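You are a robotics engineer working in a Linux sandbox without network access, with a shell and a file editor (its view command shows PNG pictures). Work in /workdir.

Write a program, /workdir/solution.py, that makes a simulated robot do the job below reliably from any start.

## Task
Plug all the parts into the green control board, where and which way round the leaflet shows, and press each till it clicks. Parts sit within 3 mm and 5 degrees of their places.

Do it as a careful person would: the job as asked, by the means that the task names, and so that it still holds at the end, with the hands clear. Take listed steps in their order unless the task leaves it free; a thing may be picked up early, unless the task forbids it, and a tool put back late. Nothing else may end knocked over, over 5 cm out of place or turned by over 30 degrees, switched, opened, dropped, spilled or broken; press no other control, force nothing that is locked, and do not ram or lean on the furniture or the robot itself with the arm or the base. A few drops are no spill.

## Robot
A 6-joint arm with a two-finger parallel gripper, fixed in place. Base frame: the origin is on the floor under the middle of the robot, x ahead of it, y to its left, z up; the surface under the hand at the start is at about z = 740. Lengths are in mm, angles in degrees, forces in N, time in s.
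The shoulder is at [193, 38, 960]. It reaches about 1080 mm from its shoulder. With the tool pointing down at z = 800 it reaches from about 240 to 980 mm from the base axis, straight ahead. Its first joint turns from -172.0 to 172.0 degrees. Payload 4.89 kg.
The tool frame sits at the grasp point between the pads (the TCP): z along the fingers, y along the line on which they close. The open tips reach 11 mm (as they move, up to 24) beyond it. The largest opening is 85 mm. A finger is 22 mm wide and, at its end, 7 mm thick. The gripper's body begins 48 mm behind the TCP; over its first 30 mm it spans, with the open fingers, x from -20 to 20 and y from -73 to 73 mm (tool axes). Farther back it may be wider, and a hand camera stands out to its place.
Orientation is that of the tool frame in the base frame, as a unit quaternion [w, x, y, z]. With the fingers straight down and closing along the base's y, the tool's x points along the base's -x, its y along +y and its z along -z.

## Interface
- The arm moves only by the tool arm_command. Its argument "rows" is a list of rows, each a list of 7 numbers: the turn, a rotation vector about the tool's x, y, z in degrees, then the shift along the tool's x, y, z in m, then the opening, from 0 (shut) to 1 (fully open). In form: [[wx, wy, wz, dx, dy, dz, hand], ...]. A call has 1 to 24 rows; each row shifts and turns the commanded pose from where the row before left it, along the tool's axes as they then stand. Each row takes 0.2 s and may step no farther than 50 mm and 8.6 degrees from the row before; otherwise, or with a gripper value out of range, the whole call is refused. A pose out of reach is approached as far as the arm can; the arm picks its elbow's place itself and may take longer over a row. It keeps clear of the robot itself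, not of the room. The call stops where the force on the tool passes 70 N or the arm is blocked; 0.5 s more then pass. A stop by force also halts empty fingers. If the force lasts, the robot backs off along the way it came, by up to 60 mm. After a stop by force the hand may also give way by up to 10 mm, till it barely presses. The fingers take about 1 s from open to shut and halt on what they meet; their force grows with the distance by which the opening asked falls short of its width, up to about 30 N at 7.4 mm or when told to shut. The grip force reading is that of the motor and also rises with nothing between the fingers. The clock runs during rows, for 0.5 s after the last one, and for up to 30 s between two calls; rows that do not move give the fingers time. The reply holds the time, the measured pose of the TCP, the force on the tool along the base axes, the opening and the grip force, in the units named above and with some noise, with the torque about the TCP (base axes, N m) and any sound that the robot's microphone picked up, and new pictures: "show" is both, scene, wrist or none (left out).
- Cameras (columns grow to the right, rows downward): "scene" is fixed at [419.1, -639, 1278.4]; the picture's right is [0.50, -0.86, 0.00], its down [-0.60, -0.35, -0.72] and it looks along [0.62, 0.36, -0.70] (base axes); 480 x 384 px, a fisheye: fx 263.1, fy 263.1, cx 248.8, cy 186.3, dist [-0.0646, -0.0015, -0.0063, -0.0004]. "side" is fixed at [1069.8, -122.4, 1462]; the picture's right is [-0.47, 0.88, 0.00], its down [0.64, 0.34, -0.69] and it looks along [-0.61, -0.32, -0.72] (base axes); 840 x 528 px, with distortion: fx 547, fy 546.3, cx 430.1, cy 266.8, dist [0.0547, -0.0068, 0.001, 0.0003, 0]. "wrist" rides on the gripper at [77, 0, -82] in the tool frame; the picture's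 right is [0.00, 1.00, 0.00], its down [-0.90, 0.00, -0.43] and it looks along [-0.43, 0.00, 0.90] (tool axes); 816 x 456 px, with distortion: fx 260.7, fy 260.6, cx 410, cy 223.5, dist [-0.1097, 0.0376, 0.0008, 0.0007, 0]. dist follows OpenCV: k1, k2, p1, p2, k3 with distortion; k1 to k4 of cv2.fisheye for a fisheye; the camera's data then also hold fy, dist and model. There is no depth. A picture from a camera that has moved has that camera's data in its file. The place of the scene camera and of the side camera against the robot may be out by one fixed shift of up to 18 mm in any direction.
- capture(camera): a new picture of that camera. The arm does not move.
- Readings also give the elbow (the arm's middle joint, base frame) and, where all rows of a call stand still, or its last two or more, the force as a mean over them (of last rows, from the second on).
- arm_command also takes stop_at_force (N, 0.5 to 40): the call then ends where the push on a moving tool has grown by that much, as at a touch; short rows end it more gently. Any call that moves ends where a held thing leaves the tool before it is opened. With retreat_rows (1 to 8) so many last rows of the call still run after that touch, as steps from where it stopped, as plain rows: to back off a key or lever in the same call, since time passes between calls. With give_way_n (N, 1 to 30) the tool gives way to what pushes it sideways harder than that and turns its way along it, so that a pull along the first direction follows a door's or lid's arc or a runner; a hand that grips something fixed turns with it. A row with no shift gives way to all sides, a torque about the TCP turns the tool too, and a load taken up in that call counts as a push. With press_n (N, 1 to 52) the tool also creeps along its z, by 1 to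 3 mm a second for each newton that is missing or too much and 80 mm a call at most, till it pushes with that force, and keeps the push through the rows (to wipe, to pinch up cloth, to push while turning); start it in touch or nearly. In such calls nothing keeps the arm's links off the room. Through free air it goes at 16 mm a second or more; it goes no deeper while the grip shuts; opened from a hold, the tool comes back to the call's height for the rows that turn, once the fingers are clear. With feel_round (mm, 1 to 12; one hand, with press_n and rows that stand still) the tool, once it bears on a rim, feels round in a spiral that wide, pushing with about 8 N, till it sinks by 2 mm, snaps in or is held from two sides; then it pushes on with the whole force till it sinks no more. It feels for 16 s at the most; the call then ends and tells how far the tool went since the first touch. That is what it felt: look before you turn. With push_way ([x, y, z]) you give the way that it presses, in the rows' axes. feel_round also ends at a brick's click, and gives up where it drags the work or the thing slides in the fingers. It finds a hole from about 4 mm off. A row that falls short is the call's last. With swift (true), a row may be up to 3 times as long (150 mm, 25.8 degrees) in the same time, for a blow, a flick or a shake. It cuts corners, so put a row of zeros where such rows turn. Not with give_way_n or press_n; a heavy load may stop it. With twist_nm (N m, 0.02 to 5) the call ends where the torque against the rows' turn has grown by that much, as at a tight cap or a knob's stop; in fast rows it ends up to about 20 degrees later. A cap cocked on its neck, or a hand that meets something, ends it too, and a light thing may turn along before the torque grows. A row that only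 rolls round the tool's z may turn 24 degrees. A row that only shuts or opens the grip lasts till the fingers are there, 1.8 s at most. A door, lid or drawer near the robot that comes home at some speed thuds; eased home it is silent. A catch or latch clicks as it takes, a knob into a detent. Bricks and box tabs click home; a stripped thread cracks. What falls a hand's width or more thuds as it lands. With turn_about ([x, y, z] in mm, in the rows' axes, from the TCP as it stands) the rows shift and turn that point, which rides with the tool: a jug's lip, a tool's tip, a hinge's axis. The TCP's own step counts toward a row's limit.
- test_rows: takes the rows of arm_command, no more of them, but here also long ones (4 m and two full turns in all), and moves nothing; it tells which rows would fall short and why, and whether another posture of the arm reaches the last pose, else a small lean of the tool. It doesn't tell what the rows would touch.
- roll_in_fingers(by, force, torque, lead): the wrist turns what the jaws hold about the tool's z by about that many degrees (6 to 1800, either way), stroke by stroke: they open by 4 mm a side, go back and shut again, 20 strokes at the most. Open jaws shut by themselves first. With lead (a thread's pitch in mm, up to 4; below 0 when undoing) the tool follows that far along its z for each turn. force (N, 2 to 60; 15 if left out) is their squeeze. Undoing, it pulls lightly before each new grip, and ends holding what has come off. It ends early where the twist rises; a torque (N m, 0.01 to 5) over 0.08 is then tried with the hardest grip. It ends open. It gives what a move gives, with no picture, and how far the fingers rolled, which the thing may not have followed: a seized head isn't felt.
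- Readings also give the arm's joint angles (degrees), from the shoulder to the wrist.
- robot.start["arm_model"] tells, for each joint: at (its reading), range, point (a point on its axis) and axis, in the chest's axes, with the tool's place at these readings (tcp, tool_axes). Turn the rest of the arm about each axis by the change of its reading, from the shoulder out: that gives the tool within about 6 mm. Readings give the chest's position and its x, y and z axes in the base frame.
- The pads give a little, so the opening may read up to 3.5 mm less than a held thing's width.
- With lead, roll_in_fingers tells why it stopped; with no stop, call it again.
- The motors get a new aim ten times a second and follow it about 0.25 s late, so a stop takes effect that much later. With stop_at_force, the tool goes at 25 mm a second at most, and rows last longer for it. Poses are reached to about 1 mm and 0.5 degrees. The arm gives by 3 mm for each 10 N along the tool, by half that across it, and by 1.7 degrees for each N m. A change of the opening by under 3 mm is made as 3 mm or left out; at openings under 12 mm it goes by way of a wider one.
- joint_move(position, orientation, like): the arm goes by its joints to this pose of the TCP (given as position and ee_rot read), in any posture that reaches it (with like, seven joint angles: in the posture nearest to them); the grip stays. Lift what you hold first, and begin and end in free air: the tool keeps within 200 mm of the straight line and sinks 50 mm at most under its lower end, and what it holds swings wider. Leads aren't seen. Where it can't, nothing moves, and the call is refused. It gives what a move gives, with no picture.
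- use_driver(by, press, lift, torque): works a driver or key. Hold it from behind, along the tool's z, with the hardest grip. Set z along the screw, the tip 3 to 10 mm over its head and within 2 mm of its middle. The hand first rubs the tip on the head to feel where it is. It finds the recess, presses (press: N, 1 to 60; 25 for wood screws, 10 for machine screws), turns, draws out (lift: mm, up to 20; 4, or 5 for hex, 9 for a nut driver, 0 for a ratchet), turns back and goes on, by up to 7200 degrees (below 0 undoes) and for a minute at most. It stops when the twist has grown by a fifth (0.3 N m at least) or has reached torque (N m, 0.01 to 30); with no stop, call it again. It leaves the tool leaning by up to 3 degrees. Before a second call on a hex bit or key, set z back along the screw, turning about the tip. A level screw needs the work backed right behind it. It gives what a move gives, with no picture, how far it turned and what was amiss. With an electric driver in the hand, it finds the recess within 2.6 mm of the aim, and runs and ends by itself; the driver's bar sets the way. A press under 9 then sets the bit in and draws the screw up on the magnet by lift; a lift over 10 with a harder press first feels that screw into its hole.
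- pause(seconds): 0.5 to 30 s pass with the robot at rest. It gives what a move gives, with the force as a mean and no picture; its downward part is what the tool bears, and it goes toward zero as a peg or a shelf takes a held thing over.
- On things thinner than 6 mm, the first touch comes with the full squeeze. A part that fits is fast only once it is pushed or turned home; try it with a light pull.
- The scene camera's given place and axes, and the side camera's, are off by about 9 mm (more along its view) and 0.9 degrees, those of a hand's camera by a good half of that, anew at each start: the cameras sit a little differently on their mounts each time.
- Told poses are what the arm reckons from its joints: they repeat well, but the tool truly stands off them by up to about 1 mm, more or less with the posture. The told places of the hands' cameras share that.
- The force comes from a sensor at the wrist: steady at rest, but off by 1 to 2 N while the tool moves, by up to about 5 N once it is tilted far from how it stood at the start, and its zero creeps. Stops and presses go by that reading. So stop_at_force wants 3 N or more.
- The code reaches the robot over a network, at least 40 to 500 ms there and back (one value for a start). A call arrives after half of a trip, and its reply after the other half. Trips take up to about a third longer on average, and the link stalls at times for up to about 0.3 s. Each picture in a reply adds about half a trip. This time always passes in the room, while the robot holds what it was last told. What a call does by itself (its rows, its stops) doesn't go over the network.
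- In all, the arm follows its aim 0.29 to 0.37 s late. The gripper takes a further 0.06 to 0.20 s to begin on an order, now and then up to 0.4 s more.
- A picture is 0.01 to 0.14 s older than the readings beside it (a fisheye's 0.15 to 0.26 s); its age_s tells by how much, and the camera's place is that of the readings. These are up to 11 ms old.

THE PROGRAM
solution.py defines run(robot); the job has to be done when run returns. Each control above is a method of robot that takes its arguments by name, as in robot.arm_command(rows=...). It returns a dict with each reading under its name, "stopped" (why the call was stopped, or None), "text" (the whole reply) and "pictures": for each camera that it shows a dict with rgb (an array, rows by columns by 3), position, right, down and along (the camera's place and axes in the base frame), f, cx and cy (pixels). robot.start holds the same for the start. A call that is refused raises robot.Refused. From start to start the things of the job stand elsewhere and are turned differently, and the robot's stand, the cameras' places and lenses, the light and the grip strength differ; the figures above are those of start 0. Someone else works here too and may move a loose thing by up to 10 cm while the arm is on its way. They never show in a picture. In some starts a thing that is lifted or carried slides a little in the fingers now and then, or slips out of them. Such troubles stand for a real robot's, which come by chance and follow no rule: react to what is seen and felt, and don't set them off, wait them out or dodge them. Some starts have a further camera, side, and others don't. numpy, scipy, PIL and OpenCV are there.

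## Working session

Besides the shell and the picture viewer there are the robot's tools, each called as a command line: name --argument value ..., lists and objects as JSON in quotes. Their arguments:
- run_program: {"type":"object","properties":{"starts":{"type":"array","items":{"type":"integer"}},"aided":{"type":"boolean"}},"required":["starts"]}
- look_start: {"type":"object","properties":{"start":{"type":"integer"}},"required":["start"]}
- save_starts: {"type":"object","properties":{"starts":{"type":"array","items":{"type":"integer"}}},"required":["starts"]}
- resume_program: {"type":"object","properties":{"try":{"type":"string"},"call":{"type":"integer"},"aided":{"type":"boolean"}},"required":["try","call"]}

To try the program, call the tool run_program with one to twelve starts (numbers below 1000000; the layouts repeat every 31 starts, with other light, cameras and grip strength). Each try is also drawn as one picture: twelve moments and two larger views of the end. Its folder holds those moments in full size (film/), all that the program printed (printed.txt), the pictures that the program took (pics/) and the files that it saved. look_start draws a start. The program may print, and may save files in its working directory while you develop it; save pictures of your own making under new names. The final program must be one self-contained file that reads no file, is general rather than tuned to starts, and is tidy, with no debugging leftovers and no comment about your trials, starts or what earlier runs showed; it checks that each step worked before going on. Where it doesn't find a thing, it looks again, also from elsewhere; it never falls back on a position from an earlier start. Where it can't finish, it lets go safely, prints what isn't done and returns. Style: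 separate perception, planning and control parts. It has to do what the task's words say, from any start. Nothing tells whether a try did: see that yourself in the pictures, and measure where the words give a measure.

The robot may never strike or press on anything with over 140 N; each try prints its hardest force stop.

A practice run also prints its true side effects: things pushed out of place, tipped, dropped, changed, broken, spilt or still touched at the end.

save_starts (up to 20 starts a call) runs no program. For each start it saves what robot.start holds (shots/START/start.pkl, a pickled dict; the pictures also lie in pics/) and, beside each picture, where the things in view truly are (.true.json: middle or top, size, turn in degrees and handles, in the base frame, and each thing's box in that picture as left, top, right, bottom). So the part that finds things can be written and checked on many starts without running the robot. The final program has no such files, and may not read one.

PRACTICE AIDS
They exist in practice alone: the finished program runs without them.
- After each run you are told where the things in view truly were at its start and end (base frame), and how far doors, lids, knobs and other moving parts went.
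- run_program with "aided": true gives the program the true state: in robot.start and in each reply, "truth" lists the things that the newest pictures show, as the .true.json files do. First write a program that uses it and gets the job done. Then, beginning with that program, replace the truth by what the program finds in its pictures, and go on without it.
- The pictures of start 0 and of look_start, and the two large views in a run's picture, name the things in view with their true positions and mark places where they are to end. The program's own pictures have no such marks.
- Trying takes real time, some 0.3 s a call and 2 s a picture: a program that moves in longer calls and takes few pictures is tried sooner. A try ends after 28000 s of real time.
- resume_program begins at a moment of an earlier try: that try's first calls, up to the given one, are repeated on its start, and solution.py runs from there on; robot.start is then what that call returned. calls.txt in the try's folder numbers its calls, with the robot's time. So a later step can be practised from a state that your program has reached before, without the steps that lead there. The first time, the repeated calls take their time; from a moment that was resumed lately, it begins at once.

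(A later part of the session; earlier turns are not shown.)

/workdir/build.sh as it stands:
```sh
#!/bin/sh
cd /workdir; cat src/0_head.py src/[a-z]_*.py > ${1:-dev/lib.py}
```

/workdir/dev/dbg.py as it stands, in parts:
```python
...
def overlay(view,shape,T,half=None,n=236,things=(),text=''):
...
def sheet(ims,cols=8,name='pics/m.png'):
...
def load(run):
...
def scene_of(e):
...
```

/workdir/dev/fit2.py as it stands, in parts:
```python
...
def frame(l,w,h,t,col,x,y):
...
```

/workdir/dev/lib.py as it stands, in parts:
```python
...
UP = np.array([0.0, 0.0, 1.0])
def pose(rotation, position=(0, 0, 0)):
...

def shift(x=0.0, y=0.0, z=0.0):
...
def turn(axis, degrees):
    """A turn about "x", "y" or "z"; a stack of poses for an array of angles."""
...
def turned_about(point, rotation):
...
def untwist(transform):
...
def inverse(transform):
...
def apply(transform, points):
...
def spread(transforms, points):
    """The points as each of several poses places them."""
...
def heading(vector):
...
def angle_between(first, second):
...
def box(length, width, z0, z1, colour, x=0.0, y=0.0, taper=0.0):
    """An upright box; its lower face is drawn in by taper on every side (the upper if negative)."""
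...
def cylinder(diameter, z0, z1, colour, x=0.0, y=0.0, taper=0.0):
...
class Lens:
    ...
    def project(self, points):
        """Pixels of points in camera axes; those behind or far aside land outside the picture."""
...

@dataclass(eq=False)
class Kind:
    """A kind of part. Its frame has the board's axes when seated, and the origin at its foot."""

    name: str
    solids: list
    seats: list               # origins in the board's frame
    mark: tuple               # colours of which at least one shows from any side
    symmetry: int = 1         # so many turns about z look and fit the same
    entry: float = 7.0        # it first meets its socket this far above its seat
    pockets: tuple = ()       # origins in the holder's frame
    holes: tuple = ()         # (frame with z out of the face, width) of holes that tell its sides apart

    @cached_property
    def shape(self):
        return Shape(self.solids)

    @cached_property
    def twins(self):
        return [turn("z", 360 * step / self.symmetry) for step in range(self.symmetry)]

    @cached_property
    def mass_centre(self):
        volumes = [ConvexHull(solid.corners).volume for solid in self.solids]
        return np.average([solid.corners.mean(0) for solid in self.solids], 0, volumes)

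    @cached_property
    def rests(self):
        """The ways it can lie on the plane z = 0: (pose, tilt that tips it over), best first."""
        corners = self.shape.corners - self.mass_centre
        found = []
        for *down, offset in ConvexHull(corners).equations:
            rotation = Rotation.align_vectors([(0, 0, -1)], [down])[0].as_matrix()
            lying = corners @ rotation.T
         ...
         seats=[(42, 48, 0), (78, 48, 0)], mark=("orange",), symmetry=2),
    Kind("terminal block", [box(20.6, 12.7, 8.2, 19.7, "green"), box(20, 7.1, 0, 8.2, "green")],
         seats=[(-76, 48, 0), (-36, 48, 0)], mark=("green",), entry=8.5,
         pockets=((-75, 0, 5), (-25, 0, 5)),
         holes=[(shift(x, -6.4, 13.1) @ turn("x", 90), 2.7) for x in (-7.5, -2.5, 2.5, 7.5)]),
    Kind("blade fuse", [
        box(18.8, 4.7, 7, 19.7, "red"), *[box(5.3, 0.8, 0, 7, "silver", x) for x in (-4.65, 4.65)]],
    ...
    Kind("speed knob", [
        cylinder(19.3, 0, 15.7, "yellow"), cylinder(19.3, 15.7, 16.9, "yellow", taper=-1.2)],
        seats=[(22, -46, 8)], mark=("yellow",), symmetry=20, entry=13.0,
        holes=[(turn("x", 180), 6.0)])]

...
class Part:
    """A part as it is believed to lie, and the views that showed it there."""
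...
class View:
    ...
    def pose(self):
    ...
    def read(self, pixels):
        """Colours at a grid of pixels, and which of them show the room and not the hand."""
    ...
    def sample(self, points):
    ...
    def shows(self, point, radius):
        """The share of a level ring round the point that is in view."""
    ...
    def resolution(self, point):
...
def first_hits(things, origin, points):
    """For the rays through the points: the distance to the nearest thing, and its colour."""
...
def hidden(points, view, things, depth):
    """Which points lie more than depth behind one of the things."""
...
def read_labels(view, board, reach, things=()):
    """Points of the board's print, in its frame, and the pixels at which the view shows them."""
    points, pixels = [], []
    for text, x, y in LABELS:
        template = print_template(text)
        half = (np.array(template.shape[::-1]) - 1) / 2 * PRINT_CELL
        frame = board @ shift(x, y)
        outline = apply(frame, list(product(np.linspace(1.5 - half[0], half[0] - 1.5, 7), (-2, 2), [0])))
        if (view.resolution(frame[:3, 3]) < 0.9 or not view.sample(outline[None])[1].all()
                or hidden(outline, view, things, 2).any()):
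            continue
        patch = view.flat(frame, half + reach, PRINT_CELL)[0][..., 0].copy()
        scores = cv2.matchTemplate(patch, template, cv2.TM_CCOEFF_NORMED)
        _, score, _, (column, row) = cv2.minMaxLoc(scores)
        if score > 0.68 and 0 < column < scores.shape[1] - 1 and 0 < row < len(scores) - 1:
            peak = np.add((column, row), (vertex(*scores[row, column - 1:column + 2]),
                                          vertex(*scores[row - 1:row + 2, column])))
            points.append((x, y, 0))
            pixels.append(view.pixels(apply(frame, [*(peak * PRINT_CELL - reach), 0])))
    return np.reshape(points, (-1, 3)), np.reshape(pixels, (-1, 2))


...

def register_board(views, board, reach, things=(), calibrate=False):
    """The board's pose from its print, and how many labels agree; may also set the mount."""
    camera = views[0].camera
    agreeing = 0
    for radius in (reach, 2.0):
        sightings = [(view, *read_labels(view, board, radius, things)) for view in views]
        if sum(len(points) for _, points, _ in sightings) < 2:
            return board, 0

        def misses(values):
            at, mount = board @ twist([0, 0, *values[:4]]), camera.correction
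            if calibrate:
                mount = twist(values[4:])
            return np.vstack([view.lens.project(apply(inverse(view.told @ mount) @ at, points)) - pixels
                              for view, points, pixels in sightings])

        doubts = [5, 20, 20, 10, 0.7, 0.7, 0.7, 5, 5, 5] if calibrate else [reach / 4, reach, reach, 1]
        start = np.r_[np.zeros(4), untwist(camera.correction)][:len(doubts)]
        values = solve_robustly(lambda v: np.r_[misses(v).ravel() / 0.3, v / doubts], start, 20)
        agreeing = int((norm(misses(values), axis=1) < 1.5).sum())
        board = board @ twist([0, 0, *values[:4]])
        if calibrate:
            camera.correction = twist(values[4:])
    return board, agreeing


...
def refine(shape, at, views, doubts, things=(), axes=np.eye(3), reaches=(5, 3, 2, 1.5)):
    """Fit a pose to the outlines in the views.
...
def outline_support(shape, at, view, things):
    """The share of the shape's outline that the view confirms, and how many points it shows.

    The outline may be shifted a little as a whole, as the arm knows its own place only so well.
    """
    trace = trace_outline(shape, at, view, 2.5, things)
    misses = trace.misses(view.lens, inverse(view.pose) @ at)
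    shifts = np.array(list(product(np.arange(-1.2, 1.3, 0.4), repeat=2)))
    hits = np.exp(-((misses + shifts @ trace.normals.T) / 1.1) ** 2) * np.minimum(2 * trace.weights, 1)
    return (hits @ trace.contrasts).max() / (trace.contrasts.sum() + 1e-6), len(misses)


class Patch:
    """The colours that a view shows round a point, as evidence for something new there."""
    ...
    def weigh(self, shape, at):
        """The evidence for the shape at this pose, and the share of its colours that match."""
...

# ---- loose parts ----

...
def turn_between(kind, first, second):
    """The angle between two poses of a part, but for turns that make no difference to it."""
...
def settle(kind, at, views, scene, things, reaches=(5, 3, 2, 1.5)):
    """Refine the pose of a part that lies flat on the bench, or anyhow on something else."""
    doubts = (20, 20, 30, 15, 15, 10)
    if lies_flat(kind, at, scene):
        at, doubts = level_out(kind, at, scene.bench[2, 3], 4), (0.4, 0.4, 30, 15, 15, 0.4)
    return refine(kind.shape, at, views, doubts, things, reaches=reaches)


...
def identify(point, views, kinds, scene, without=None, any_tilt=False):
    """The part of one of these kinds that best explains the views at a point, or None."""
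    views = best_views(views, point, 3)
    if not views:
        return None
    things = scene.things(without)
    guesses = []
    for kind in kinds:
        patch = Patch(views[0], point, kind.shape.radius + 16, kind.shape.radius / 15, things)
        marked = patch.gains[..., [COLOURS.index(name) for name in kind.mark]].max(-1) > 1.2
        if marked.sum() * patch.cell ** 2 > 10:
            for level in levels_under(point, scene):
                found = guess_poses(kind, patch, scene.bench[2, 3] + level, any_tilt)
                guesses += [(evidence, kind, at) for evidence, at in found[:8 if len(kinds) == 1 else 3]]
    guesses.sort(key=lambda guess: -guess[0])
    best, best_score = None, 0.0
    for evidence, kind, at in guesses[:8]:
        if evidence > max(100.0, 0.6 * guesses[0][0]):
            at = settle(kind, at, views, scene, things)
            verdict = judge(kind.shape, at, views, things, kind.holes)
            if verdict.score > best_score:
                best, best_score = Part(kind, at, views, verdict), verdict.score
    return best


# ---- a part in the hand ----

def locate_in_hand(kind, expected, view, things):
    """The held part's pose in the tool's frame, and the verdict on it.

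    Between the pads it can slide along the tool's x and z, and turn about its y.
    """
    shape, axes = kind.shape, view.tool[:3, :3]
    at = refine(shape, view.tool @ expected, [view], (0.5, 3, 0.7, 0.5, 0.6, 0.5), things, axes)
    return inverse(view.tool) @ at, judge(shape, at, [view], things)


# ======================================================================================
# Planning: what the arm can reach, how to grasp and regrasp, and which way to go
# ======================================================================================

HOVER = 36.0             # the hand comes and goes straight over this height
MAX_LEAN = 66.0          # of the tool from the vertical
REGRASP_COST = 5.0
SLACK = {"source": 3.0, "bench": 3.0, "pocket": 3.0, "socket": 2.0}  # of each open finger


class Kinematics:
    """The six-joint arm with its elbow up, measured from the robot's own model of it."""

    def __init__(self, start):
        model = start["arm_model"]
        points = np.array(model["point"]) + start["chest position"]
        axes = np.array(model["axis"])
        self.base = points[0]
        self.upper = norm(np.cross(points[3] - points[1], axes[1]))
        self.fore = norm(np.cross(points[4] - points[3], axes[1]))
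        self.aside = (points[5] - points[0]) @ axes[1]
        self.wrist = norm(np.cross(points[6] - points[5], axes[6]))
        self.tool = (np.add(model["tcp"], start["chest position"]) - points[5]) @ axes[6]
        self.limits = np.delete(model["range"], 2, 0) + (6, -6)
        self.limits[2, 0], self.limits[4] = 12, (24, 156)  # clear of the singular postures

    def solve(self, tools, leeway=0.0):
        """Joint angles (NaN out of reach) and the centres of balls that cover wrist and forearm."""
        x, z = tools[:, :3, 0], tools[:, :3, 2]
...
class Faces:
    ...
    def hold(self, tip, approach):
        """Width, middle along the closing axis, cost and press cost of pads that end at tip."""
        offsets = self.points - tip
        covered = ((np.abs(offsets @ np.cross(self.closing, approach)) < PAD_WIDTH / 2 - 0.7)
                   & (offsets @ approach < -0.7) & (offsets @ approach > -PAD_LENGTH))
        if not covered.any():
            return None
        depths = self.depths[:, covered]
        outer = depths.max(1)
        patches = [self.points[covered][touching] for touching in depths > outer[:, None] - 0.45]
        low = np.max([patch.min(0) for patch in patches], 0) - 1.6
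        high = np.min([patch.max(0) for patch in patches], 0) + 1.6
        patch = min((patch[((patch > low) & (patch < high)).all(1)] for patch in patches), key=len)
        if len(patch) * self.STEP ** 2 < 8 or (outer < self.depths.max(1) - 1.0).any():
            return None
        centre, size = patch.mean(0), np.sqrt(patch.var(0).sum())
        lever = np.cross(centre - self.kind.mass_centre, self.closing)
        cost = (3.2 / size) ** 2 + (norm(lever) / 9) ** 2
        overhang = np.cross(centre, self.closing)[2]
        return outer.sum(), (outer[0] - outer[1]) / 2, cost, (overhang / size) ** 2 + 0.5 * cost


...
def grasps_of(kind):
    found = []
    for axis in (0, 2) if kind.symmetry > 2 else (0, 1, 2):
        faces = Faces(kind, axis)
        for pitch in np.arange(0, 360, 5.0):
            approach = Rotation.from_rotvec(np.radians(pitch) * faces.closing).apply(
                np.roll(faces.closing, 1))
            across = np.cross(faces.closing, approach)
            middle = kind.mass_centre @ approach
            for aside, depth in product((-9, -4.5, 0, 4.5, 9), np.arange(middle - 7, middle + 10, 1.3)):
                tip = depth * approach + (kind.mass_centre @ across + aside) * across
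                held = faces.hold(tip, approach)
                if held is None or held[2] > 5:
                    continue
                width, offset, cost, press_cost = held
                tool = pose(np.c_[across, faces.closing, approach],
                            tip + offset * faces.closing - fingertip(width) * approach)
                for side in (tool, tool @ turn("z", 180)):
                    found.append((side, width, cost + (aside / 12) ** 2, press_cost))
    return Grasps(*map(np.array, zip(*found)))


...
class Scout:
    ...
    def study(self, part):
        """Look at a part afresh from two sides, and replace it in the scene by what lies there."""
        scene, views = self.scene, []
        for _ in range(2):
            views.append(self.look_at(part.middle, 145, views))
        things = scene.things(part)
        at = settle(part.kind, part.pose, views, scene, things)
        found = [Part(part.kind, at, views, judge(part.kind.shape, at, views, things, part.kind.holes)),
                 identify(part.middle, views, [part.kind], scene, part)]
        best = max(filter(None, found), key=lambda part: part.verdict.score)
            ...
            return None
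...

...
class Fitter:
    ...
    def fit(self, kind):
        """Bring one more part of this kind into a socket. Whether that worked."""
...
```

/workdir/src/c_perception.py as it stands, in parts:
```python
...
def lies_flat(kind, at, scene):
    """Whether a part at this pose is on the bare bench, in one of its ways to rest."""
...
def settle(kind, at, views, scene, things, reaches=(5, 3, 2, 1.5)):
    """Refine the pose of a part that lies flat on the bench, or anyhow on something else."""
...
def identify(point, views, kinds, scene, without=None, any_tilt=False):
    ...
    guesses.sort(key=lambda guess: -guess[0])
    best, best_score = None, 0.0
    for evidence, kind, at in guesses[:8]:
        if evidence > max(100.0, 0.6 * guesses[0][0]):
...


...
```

```bash
cd /workdir && python3 - <<'EOF'
p='src/b_models.py'; s=open(p).read()
s=s.replace('''    holes: tuple = ()         # (frame with z out of the face, width) of holes that tell its sides apart
''','')
s=s.replace('''    Kind("terminal block", [box(20.6, 12.7, 8.2, 19.7, "green"), box(20, 7.1, 0, 8.2, "green")],
         seats=[(-76, 48, 0), (-36, 48, 0)], mark=("green",), entry=8.5,
         pockets=((-75, 0, 5), (-25, 0, 5)),
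         holes=[(shift(x, -6.4, 13.1) @ turn("x", 90), 2.7) for x in (-7.5, -2.5, 2.5, 7.5)]),''','''    Kind("terminal block", [
        box(20.6, 12.7, 8.2, 19.7, "green"), box(20, 7.1, 0, 8.2, "green"),
        *[cylinder(2.9, 19.7, 19.8, "silver", x) for x in (-7.5, -2.5, 2.5, 7.5)]],
        seats=[(-76, 48, 0), (-36, 48, 0)], mark=("green",), symmetry=2, entry=8.5,
        pockets=((-75, 0, 5), (-25, 0, 5))),''')
s=s.replace('''symmetry=20, entry=13.0,
        holes=[(turn("x", 180), 6.0)])]''','''symmetry=20, entry=13.0)]''')
s=s.replace('''        cylinder(19.3, 0, 15.7, "yellow"), cylinder(19.3, 15.7, 16.9, "yellow", taper=-1.2)],''','''        cylinder(19.3, 0, 15.7, "yellow"), cylinder(19.3, 15.7, 16.9, "yellow", taper=-1.2),
        cylinder(6.4, -0.05, 0, "black")],''')
open(p,'w').write(s)

p='src/c_perception.py'; s=open(p).read()
a=s.index('@dataclass\nclass Verdict'); b=s.index('# ---- loose parts ----')
s=s[:a]+'''@dataclass
class Verdict:
    evidence: float          # for the part as against the background, in mm squared
    colour: float            # share of its area that has the right colour
    outline: float           # share of its outline that is found, by contrast
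    faint: float             # share of its faint edges, as of metal on the bench, that is found

    @property
    def quality(self):
        return self.colour * self.outline

    @property
    def convincing(self):
        return self.quality > 0.22 and self.evidence > 180

    @property
    def score(self):
        return max(self.evidence, 1.0) * (0.25 + self.quality) * (1 + self.faint)


def judge(shape, at, views, things):
    """How well the views bear out a shape at a pose; those spoilt by glare or shade count less."""
    middle = apply(at, shape.middle)
    rows, weights = [], []
    for view in views:
        evidence, colour = Patch(view, middle, shape.radius, 0.8, things).weigh(shape, at)
        outline, faint, count = outline_support(shape, at, view, things)
        rows.append((evidence, colour, outline, faint))
        weights.append(count * view.resolution(middle) * (0.1 + colour * outline) ** 1.5 + 1e-6)
    return Verdict(*np.average(rows, 0, weights))


'''+s[b:]
s=s.replace(", things, kind.holes)",", things)")
s=s.replace('''    """The share of the shape's outline that the view confirms, and how many points it shows.
''','''    """The shares of the outline and of its faint edges that the view confirms, and their points.
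''')
s=s.replace('''    return (hits @ trace.contrasts).max() / (trace.contrasts.sum() + 1e-6), len(misses)
''','''    hits = hits[(hits @ trace.contrasts).argmax()]
    faint = hits[trace.contrasts < 0.1]
    return (hits @ trace.contrasts / (trace.contrasts.sum() + 1e-6),
            (faint.sum() + 4) / (len(faint) + 10), len(misses))
''')
s=s.replace('''    return refine(kind.shape, at, views, doubts, things, reaches=reaches)
''','''    fitted = refine(kind.shape, at, views, doubts, things, reaches=reaches)
    if kind.symmetry > 2:
        fitted = fitted @ turn("z", -untwist(inverse(at) @ fitted)[2])
    return fitted
''')
s=s.replace('''        if (view.resolution(frame[:3, 3]) < 0.9 or not view.sample(outline[None])[1].all()
                or hidden(outline, view, things, 2).any()):
            continue
''','''        clear = (view.sample(outline[None])[1] & ~hidden(outline, view, things, 2)).mean()
        if view.resolution(frame[:3, 3]) < 0.9 or clear < 0.3:
            continue
''')
s=s.replace('''        if score > 0.68 and 0 < column < scores.shape[1] - 1 and 0 < row < len(scores) - 1:''','''        inside = 0 < column < scores.shape[1] - 1 and 0 < row < len(scores) - 1
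        if inside and score > (0.68 if clear == 1 else 0.8):''')
s=s.replace('''def register_board(views, board, reach, things=(), calibrate=False):
    """The board's pose from its print, and how many labels agree; may also set the mount."""''','''def register_board(views, board, reach, things, height_doubt=0.7, calibrate=False):
    """The board's pose from its print, and how many labels agree; may also set the mount."""''')
s=s.replace('''        if sum(len(points) for _, points, _ in sightings) < 2:
''','''        if not any(len(points) for _, points, _ in sightings):
''')
s=s.replace('''        doubts = [5, 20, 20, 10, 0.7, 0.7, 0.7, 5, 5, 5] if calibrate else [reach / 4, reach, reach, 1]
''','''        doubts = [reach / 5, reach, reach, height_doubt] + [0.7, 0.7, 0.7, 6, 6, 8] * calibrate
''')
a=s.index('# ---- a part in the hand ----')
s=s[:a]+'''# ---- a part in the hand ----

def edge_field(view):
    """The edges in a view, as complex numbers: doubled direction, and clearness up to 1."""
    image = cv2.GaussianBlur(np.sqrt(view.rgb), (0, 0), 0.6)
    slopes = cv2.Sobel(image, cv2.CV_32F, 1, 0) + 1j * cv2.Sobel(image, cv2.CV_32F, 0, 1)
    return (slopes ** 2).sum(-1) / ((np.abs(slopes) ** 2).sum(-1) + 16) * view.free


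class Imprint:
    """The edges that a part showed when it had just been grasped, to tell later how it has slid."""

    def __init__(self, shape, in_tool, view):
        at = view.tool @ in_tool
        corners = view.pixels(apply(at, shape.corners))
        low = np.maximum(np.int32(corners.min(0)) - 3, 0)
        high = np.minimum(np.int32(corners.max(0)) + 4, view.lens.size)
        pixels = np.stack(np.meshgrid(*map(np.arange, low, high)), -1)
        rays = view.lens.rays(pixels) @ view.pose[:3, :3].T
        depths = first_hits([(shape, at)], view.origin, view.origin + rays.reshape(-1, 3))[0]
        depths = cv2.erode(depths.reshape(rays.shape[:2]).clip(0, 1e3), np.ones((4, 4)))
        edges = edge_field(view)[pixels[..., 1], pixels[..., 0]]
        chosen = (depths < 999) & (np.abs(edges) > 0.25)
        self.points = apply(inverse(view.tool), view.origin + rays[chosen] * depths[chosen, None])
        self.edges, self.in_tool = edges[chosen], in_tool
        self.middle = apply(in_tool, shape.middle)

    def slide(self, pitch, x, z):
        return shift(x, 0, z) @ turned_about(self.middle, turn("y", pitch))

    def agreement(self, view, slides):
        """For each slide, how well the view shows the edges again; 1 if just as they were."""
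        field = edge_field(view)
        field = np.float32(np.dstack([field.real, field.imag]))
        scores = []
        for first in range(0, len(slides), 500):
            to_camera = inverse(view.pose) @ view.tool @ slides[first:first + 500]
            pixels = np.float32(view.lens.project(spread(to_camera, self.points)))
            found = cv2.remap(field, pixels[..., 0], pixels[..., 1], cv2.INTER_LINEAR)
            scores.append(found[..., 0] @ self.edges.real + found[..., 1] @ self.edges.imag)
        return np.concatenate(scores) / (np.abs(self.edges) ** 2).sum()
'''
open(p,'w').write(s)

p='src/d_planning.py'; s=open(p).read()
s=s.replace('''        cost = (3.2 / size) ** 2 + (norm(lever) / 9) ** 2
''','''        bite = ((tip - patch) @ approach).max()
        cost = (3.2 / size) ** 2 + (norm(lever) / 9) ** 2 + (3.2 / bite) ** 4
''')
s=s.replace("np.arange(middle - 7, middle + 10, 1.3)","np.arange(middle - 6.4, middle + 10, 1.3)")
open(p,'w').write(s)
p='src/e_control.py'; s=open(p).read()
s=s.replace(", things, part.kind.holes)",", things)")
open(p,'w').write(s)
EOF
./build.sh; cat > dev/t9.py <<'EOF'
# identification margins on the study views of aided runs
import sys;sys.path.insert(0,'/workdir/dev')
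from dbg import *
import lib
for run in sys.argv[1:]:
    L=load(run);print(run)
    for i,e in enumerate(L[:-1]):
        if not('study' in e['who'] and 'study' in L[i-1]['who'] and 'study' not in L[i+1]['who']): continue
        sc=scene_of(e);V=[L[i-1]['view'],e['view']]
        ax=V[1].pose@turn('x',15);p=min(sc.loose,key=lambda p:angle_between(p.middle-ax[:3,3],ax[:3,2]))
        res=[];J=lib.judge
        def spy(sh,at,v,th):
            r=J(sh,at,v,th);res.append((r,at));return r
        lib.judge=spy;t=time.time();b=identify(p.middle,V,[p.kind],sc,p);t=time.time()-t;lib.judge=J
        if b is None: print(i,p.kind.name,'none');continue
        o=[(r.score,turn_between(p.kind,at,b.pose),r) for r,at in res if turn_between(p.kind,at,b.pose)>30]
        s2=max(o,key=lambda x:x[0]) if o else (0,0,b.verdict)
        tr=[t_ for t_ in (e['truth'] or []) if t_['name']==p.kind.name and 'centre' in t_];tr=min(tr,key=lambda t_:norm(t_['centre']-b.middle)) if tr else None
        v=b.verdict
        print(f"{i:3} {p.kind.name:17} ev {v.evidence:5.0f} c {v.colour:.2f} o {v.outline:.2f} f {v.faint:.2f} q {v.quality:.2f} | 2nd {s2[0]/v.score:.2f} at {s2[1]:.0f} f {s2[2].faint:.2f} | {t:.1f}s",
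              '' if tr is None else f"d {b.middle-tr['centre']} tilt {angle_between(b.pose[:3,2],UP)-tr['tilt']:.0f} yaw {(heading(b.pose[:3,0])-tr['yaw']+90)%360-90:.0f}")
EOF
python3 dev/t9.py 012_start0 012_start3 012_start8
```

```text
012_start0
 22 processor module  ev  2490 c 0.57 o 0.72 f 0.56 q 0.41 | 2nd 0.53 at 180 f 0.33 | 0.7s d [-0.59 -0.1   1.33] tilt 0 yaw -0
 29 motor driver      ev   664 c 0.74 o 0.75 f 0.72 q 0.55 | 2nd 0.00 at 0 f 0.72 | 0.1s d [ 0.22 -0.31  0.13] tilt 0 yaw 0
 36 motor driver      ev   553 c 0.64 o 0.76 f 0.68 q 0.49 | 2nd 0.22 at 179 f 0.12 | 0.3s d [-0.01 -0.27  0.55] tilt 0 yaw -0
 43 radio module      ev  1812 c 0.78 o 0.74 f 0.49 q 0.58 | 2nd 0.64 at 162 f 0.40 | 0.6s d [ 0.03 -0.55  0.87] tilt -1 yaw 1
 48 radio module      ev   955 c 0.52 o 0.32 f 0.40 q 0.17 | 2nd 0.54 at 40 f 0.40 | 0.5s d [-2.62 -2.71  1.16] tilt 0 yaw 13
 57 relay             ev  1625 c 0.73 o 0.85 f 0.40 q 0.62 | 2nd 0.65 at 90 f 0.40 | 0.4s d [ 0.06 -0.05  0.39] tilt -0 yaw -1
 64 terminal block    ev  1128 c 0.54 o 0.84 f 0.40 q 0.45 | 2nd 0.97 at 91 f 0.40 | 0.4s d [-0.21 -0.48  1.09] tilt 0 yaw 1
 71 terminal block    ev  1461 c 0.64 o 0.82 f 0.40 q 0.53 | 2nd 0.76 at 90 f 0.40 | 0.4s d [-0.08 -0.29  1.21] tilt -0 yaw -0
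 76 terminal block    ev   997 c 0.63 o 0.87 f 0.40 q 0.55 | 2nd 0.45 at 90 f 0.40 | 0.4s d [-0.04 -0.52  0.76] tilt 0 yaw -0
 83 blade fuse        ev  1058 c 0.77 o 0.90 f 0.78 q 0.69 | 2nd 0.63 at 180 f 0.14 | 0.3s d [-0.45 -0.47  0.11] tilt 0 yaw -0
 90 display module    ev  3039 c 0.74 o 0.90 f 0.40 q 0.66 | 2nd 0.31 at 89 f 0.40 | 0.7s d [-0.5   0.08  1.23] tilt 0 yaw -0
 97 buzzer            ev   871 c 0.82 o 0.89 f 0.40 q 0.73 | 2nd 0.59 at 180 f 0.40 | 0.5s d [-0.37 -0.73  0.31] tilt 0 yaw 265
104 distance sensor   ev  3749 c 0.77 o 0.88 f 0.53 q 0.68 | 2nd 0.72 at 180 f 0.47 | 0.2s d [0.16 0.32 0.41] tilt 0 yaw -0
111 speed knob        ev  1444 c 0.79 o 0.80 f 0.40 q 0.64 | 2nd 0.74 at 90 f 0.40 | 0.5s d [ 0.19 -0.05  1.29] tilt 0 yaw 20
012_start3
 15 processor module  ev  2557 c 0.54 o 0.59 f 0.65 q 0.32 | 2nd 0.46 at 180 f 0.29 | 0.7s d [-0.55  1.17  0.34] tilt 0 yaw 0
 22 motor driver      ev   686 c 0.69 o 0.75 f 0.62 q 0.51 | 2nd 0.00 at 0 f 0.62 | 0.1s d [-0.29  0.28  0.15] tilt 0 yaw 0
 29 motor driver      ev   556 c 0.69 o 0.79 f 0.58 q 0.54 | 2nd 0.00 at 0 f 0.58 | 0.1s d [-0.44  0.14 -0.02] tilt 0 yaw 1
012_start8
 15 processor module  ev  2514 c 0.54 o 0.68 f 0.65 q 0.37 | 2nd 0.54 at 180 f 0.38 | 0.4s d [-0.62 -0.81 -0.59] tilt 0 yaw 0
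 22 motor driver      ev   462 c 0.72 o 0.74 f 0.59 q 0.53 | 2nd 0.00 at 0 f 0.59 | 0.1s d [-0.79  0.17 -1.  ] tilt 0 yaw -0
 29 motor driver      ev   376 c 0.76 o 0.68 f 0.62 q 0.51 | 2nd 0.16 at 179 f 0.14 | 0.2s d [-0.74  0.34 -1.15] tilt 0 yaw -1
 36 radio module      ev  2004 c 0.82 o 0.55 f 0.43 q 0.45 | 2nd 0.48 at 180 f 0.38 | 0.5s d [-0.91 -1.51 -0.95] tilt -1 yaw -4
 43 radio module      ev  1160 c 0.60 o 0.62 f 0.40 q 0.37 | 2nd 0.00 at 0 f 0.40 | 0.2s d [-0.11  0.17 -0.65] tilt 0 yaw -0
 50 relay             ev  1876 c 0.76 o 0.72 f 0.40 q 0.55 | 2nd 0.75 at 90 f 0.40 | 0.4s d [-0.92 -0.49 -1.39] tilt 0 yaw -0
 57 relay             ev  1846 c 0.77 o 0.76 f 0.40 q 0.58 | 2nd 0.79 at 90 f 0.40 | 0.3s d [-0.33  0.21 -1.32] tilt -0 yaw -1
 64 terminal block    ev  1547 c 0.70 o 0.79 f 0.40 q 0.55 | 2nd 0.75 at 94 f 0.40 | 0.4s d [-0.87 -0.34 -0.35] tilt -0 yaw 1
 71 terminal block    ev  1563 c 0.70 o 0.64 f 0.55 q 0.45 | 2nd 0.96 at 91 f 0.40 | 0.4s d [-0.85 -0.91 -0.87] tilt 0 yaw 91
 78 blade fuse        ev   973 c 0.70 o 0.84 f 0.74 q 0.59 | 2nd 0.60 at 180 f 0.15 | 0.3s d [-0.25  0.36 -1.2 ] tilt 0 yaw 0
 81 display module    ev  3350 c 0.75 o 0.79 f 0.40 q 0.60 | 2nd 0.29 at 90 f 0.40 | 0.6s d [ 0.01 -0.29 -0.93] tilt 1 yaw 0
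 88 buzzer            ev  1090 c 0.82 o 0.74 f 0.40 q 0.61 | 2nd 0.67 at 65 f 0.40 | 0.4s d [-0.61 -0.48 -2.02] tilt 0 yaw -10
 91 distance sensor   ev  3959 c 0.81 o 0.87 f 0.33 q 0.70 | 2nd 0.74 at 180 f 0.34 | 0.2s d [-0.92  0.04 -0.78] tilt 0 yaw -0
 98 speed knob        ev  1461 c 0.80 o 0.77 f 0.40 q 0.62 | 2nd 0.70 at 90 f 0.40 | 0.3s d [-0.1   0.15  0.25] tilt 0 yaw 265
```

```bash
cd /workdir && python3 - <<'EOF'
p='src/b_models.py'; s=open(p).read()
s=s.replace('''        *[cylinder(2.9, 19.7, 19.8, "silver", x) for x in (-7.5, -2.5, 2.5, 7.5)]],''','''        *[solid for x in (-7.5, -2.5, 2.5, 7.5) for solid in (
            cylinder(2.9, 19.7, 19.75, "silver", x), box(2.7, 12.8, 11.8, 14.5, "pcb", x))]],''')
open(p,'w').write(s)
p='src/c_perception.py'; s=open(p).read()
s=s.replace("faint = hits[trace.contrasts < 0.1]","faint = hits[trace.contrasts < 0.4]")
open(p,'w').write(s)
EOF
./build.sh; cat >> dev/t9.py <<'EOF'
        if p.kind.name.split()[0] in os.environ.get('SHOW',''):
            IMS+=[overlay(v,p.kind.shape,b.pose,n=250,text=f'{run} {i}') for v in V]
if IMS: sheet(IMS,8)
EOF
sed -i 's/^import lib$/import lib;IMS=[]/' dev/t9.py; SHOW="radio terminal" python3 dev/t9.py 012_start0 012_start8
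```

```text
012_start0
 22 processor module  ev  2490 c 0.57 o 0.72 f 0.55 q 0.41 | 2nd 0.54 at 179 f 0.34 | 0.6s d [-0.59 -0.1   1.33] tilt 0 yaw -0
 29 motor driver      ev   664 c 0.74 o 0.75 f 0.69 q 0.55 | 2nd 0.00 at 0 f 0.69 | 0.1s d [ 0.22 -0.31  0.13] tilt 0 yaw 0
 36 motor driver      ev   553 c 0.64 o 0.76 f 0.58 q 0.49 | 2nd 0.24 at 179 f 0.14 | 0.3s d [-0.01 -0.27  0.55] tilt 0 yaw -0
 43 radio module      ev  1812 c 0.78 o 0.74 f 0.49 q 0.58 | 2nd 0.64 at 162 f 0.40 | 0.6s d [ 0.03 -0.55  0.87] tilt -1 yaw 1
 48 radio module      ev   955 c 0.52 o 0.32 f 0.40 q 0.17 | 2nd 0.54 at 40 f 0.40 | 0.5s d [-2.62 -2.71  1.16] tilt 0 yaw 13
 57 relay             ev  1625 c 0.73 o 0.85 f 0.40 q 0.62 | 2nd 0.65 at 90 f 0.40 | 0.3s d [ 0.06 -0.05  0.39] tilt -0 yaw -1
 64 terminal block    ev  1160 c 0.55 o 0.80 f 0.49 q 0.44 | 2nd 0.61 at 179 f 0.20 | 0.4s d [-0.22 -0.47  1.12] tilt 1 yaw 1
 71 terminal block    ev  1454 c 0.64 o 0.81 f 0.61 q 0.52 | 2nd 0.47 at 89 f 0.17 | 0.5s d [-0.06 -0.19  1.33] tilt 1 yaw -0
 76 terminal block    ev  1000 c 0.63 o 0.86 f 0.54 q 0.54 | 2nd 0.39 at 90 f 0.33 | 0.5s d [-0.04 -0.51  0.75] tilt 0 yaw -0
 83 blade fuse        ev  1058 c 0.77 o 0.90 f 0.78 q 0.69 | 2nd 0.63 at 180 f 0.14 | 0.3s d [-0.45 -0.47  0.11] tilt 0 yaw -0
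 90 display module    ev  3039 c 0.74 o 0.90 f 0.33 q 0.66 | 2nd 0.27 at 180 f 0.29 | 0.6s d [-0.5   0.08  1.23] tilt 0 yaw -0
 97 buzzer            ev   871 c 0.82 o 0.89 f 0.40 q 0.73 | 2nd 0.59 at 180 f 0.40 | 0.4s d [-0.37 -0.73  0.31] tilt 0 yaw 265
104 distance sensor   ev  3749 c 0.77 o 0.88 f 0.53 q 0.68 | 2nd 0.72 at 180 f 0.47 | 0.2s d [0.16 0.32 0.41] tilt 0 yaw -0
111 speed knob        ev  1444 c 0.79 o 0.80 f 0.40 q 0.64 | 2nd 0.74 at 90 f 0.40 | 0.4s d [ 0.19 -0.05  1.29] tilt 0 yaw 20
012_start8
 15 processor module  ev  2514 c 0.54 o 0.68 f 0.45 q 0.37 | 2nd 0.58 at 180 f 0.30 | 0.4s d [-0.62 -0.81 -0.59] tilt 0 yaw 0
 22 motor driver      ev   462 c 0.72 o 0.74 f 0.55 q 0.53 | 2nd 0.00 at 0 f 0.55 | 0.1s d [-0.79  0.17 -1.  ] tilt 0 yaw -0
 29 motor driver      ev   376 c 0.76 o 0.68 f 0.60 q 0.51 | 2nd 0.17 at 179 f 0.15 | 0.2s d [-0.74  0.34 -1.15] tilt 0 yaw -1
 36 radio module      ev  2004 c 0.82 o 0.55 f 0.43 q 0.45 | 2nd 0.48 at 180 f 0.38 | 0.6s d [-0.91 -1.51 -0.95] tilt -1 yaw -4
 43 radio module      ev  1160 c 0.60 o 0.62 f 0.40 q 0.37 | 2nd 0.00 at 0 f 0.40 | 0.2s d [-0.11  0.17 -0.65] tilt 0 yaw -0
 50 relay             ev  1876 c 0.76 o 0.72 f 0.40 q 0.55 | 2nd 0.75 at 90 f 0.40 | 0.4s d [-0.92 -0.49 -1.39] tilt 0 yaw -0
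 57 relay             ev  1846 c 0.77 o 0.76 f 0.40 q 0.58 | 2nd 0.79 at 90 f 0.40 | 0.3s d [-0.33  0.21 -1.32] tilt -0 yaw -1
 64 terminal block    ev  1542 c 0.69 o 0.80 f 0.73 q 0.55 | 2nd 0.48 at 89 f 0.24 | 0.5s d [-0.94 -0.25 -0.09] tilt 1 yaw 1
 71 terminal block    ev  1611 c 0.71 o 0.66 f 0.73 q 0.47 | 2nd 0.52 at 91 f 0.15 | 0.5s d [-0.25 -0.92 -0.64] tilt 0 yaw -0
 78 blade fuse        ev   973 c 0.70 o 0.84 f 0.74 q 0.59 | 2nd 0.60 at 180 f 0.15 | 0.3s d [-0.25  0.36 -1.2 ] tilt 0 yaw 0
 81 display module    ev  3350 c 0.75 o 0.79 f 0.42 q 0.60 | 2nd 0.22 at 90 f 0.10 | 0.7s d [ 0.01 -0.29 -0.93] tilt 1 yaw 0
 88 buzzer            ev  1090 c 0.82 o 0.74 f 0.40 q 0.61 | 2nd 0.67 at 65 f 0.40 | 0.4s d [-0.61 -0.48 -2.02] tilt 0 yaw -10
 91 distance sensor   ev  3959 c 0.81 o 0.87 f 0.33 q 0.70 | 2nd 0.74 at 180 f 0.34 | 0.2s d [-0.92  0.04 -0.78] tilt 0 yaw -0
 98 speed knob        ev  1461 c 0.80 o 0.77 f 0.40 q 0.62 | 2nd 0.70 at 90 f 0.40 | 0.4s d [-0.1   0.15  0.25] tilt 0 yaw 265
```

View /workdir/pics/m.png

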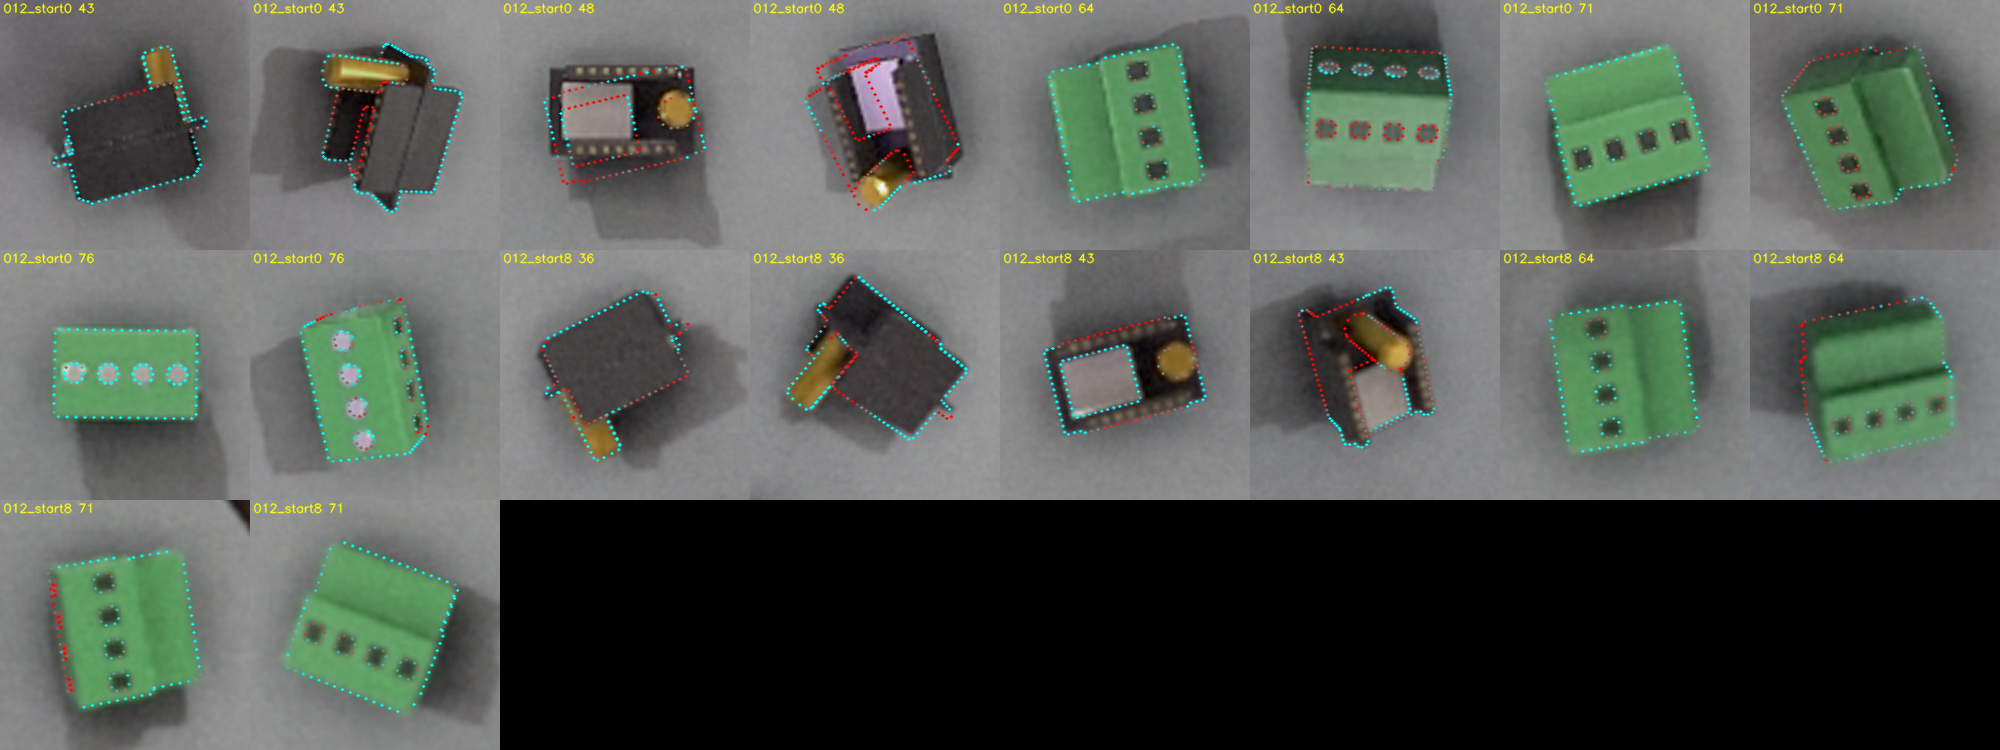

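```bash
cd /workdir && python3 - <<'EOF'
p='src/c_perception.py'; s=open(p).read()
a=s.index('    best, best_score = None, 0.0\n'); b=s.index('# ---- a part in the hand ----')
s=s[:a]+'''    parts = [fit_part(kind, at, views, scene, things) for evidence, kind, at in guesses[:8]
             if evidence > max(100.0, 0.6 * guesses[0][0])]
    return max(parts, key=lambda part: part.verdict.score, default=None)


def fit_part(kind, at, views, scene, things):
    at = settle(kind, at, views, scene, things)
    return Part(kind, at, views, judge(kind.shape, at, views, things))


def polish(part, scene, things):
    """Fit again from poses turned a little, as long as that gives a better fit."""
    for _ in range(4):
        axes = "z" if lies_flat(part.kind, part.pose, scene) else "xyz"
        poses = [turned_about(part.middle, turn(axis, angle)) @ part.pose
                 for axis in axes for angle in (-12, -6, 6, 12)]
        best = max((fit_part(part.kind, at, part.views, scene, things) for at in poses),
                   key=lambda other: other.verdict.score)
        if best.verdict.score < 1.03 * part.verdict.score:
            break
        part = best
    return part


'''+s[b:]
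open(p,'w').write(s)
EOF
./build.sh; sed -i 's/t=time.time()-t;lib.judge=J/lib.judge=J;b=polish(b,sc,sc.things(p));t=time.time()-t/' dev/t9.py;  SHOW="radio processor" python3 dev/t9.py 012_start0 012_start8 012_start5| grep "radio\|proc"
```

```text
 22 processor module  ev  2490 c 0.57 o 0.72 f 0.55 q 0.41 | 2nd 0.54 at 179 f 0.34 | 1.0s d [-0.59 -0.1   1.33] tilt 0 yaw -0
 43 radio module      ev  1812 c 0.78 o 0.74 f 0.49 q 0.58 | 2nd 0.64 at 162 f 0.40 | 0.8s d [ 0.03 -0.55  0.87] tilt -1 yaw 1
 48 radio module      ev  1220 c 0.56 o 0.67 f 0.40 q 0.37 | 2nd 0.27 at 61 f 0.40 | 1.1s d [-0.34 -0.71  0.63] tilt 0 yaw 1
 15 processor module  ev  2514 c 0.54 o 0.68 f 0.45 q 0.37 | 2nd 0.58 at 180 f 0.30 | 0.9s d [-0.62 -0.81 -0.59] tilt 0 yaw 0
 36 radio module      ev  2051 c 0.82 o 0.76 f 0.44 q 0.62 | 2nd 0.37 at 180 f 0.38 | 1.1s d [-0.65 -0.85 -0.78] tilt -1 yaw -1
 43 radio module      ev  1160 c 0.60 o 0.62 f 0.40 q 0.37 | 2nd 0.00 at 0 f 0.40 | 0.4s d [-0.11  0.17 -0.65] tilt 0 yaw -0
```

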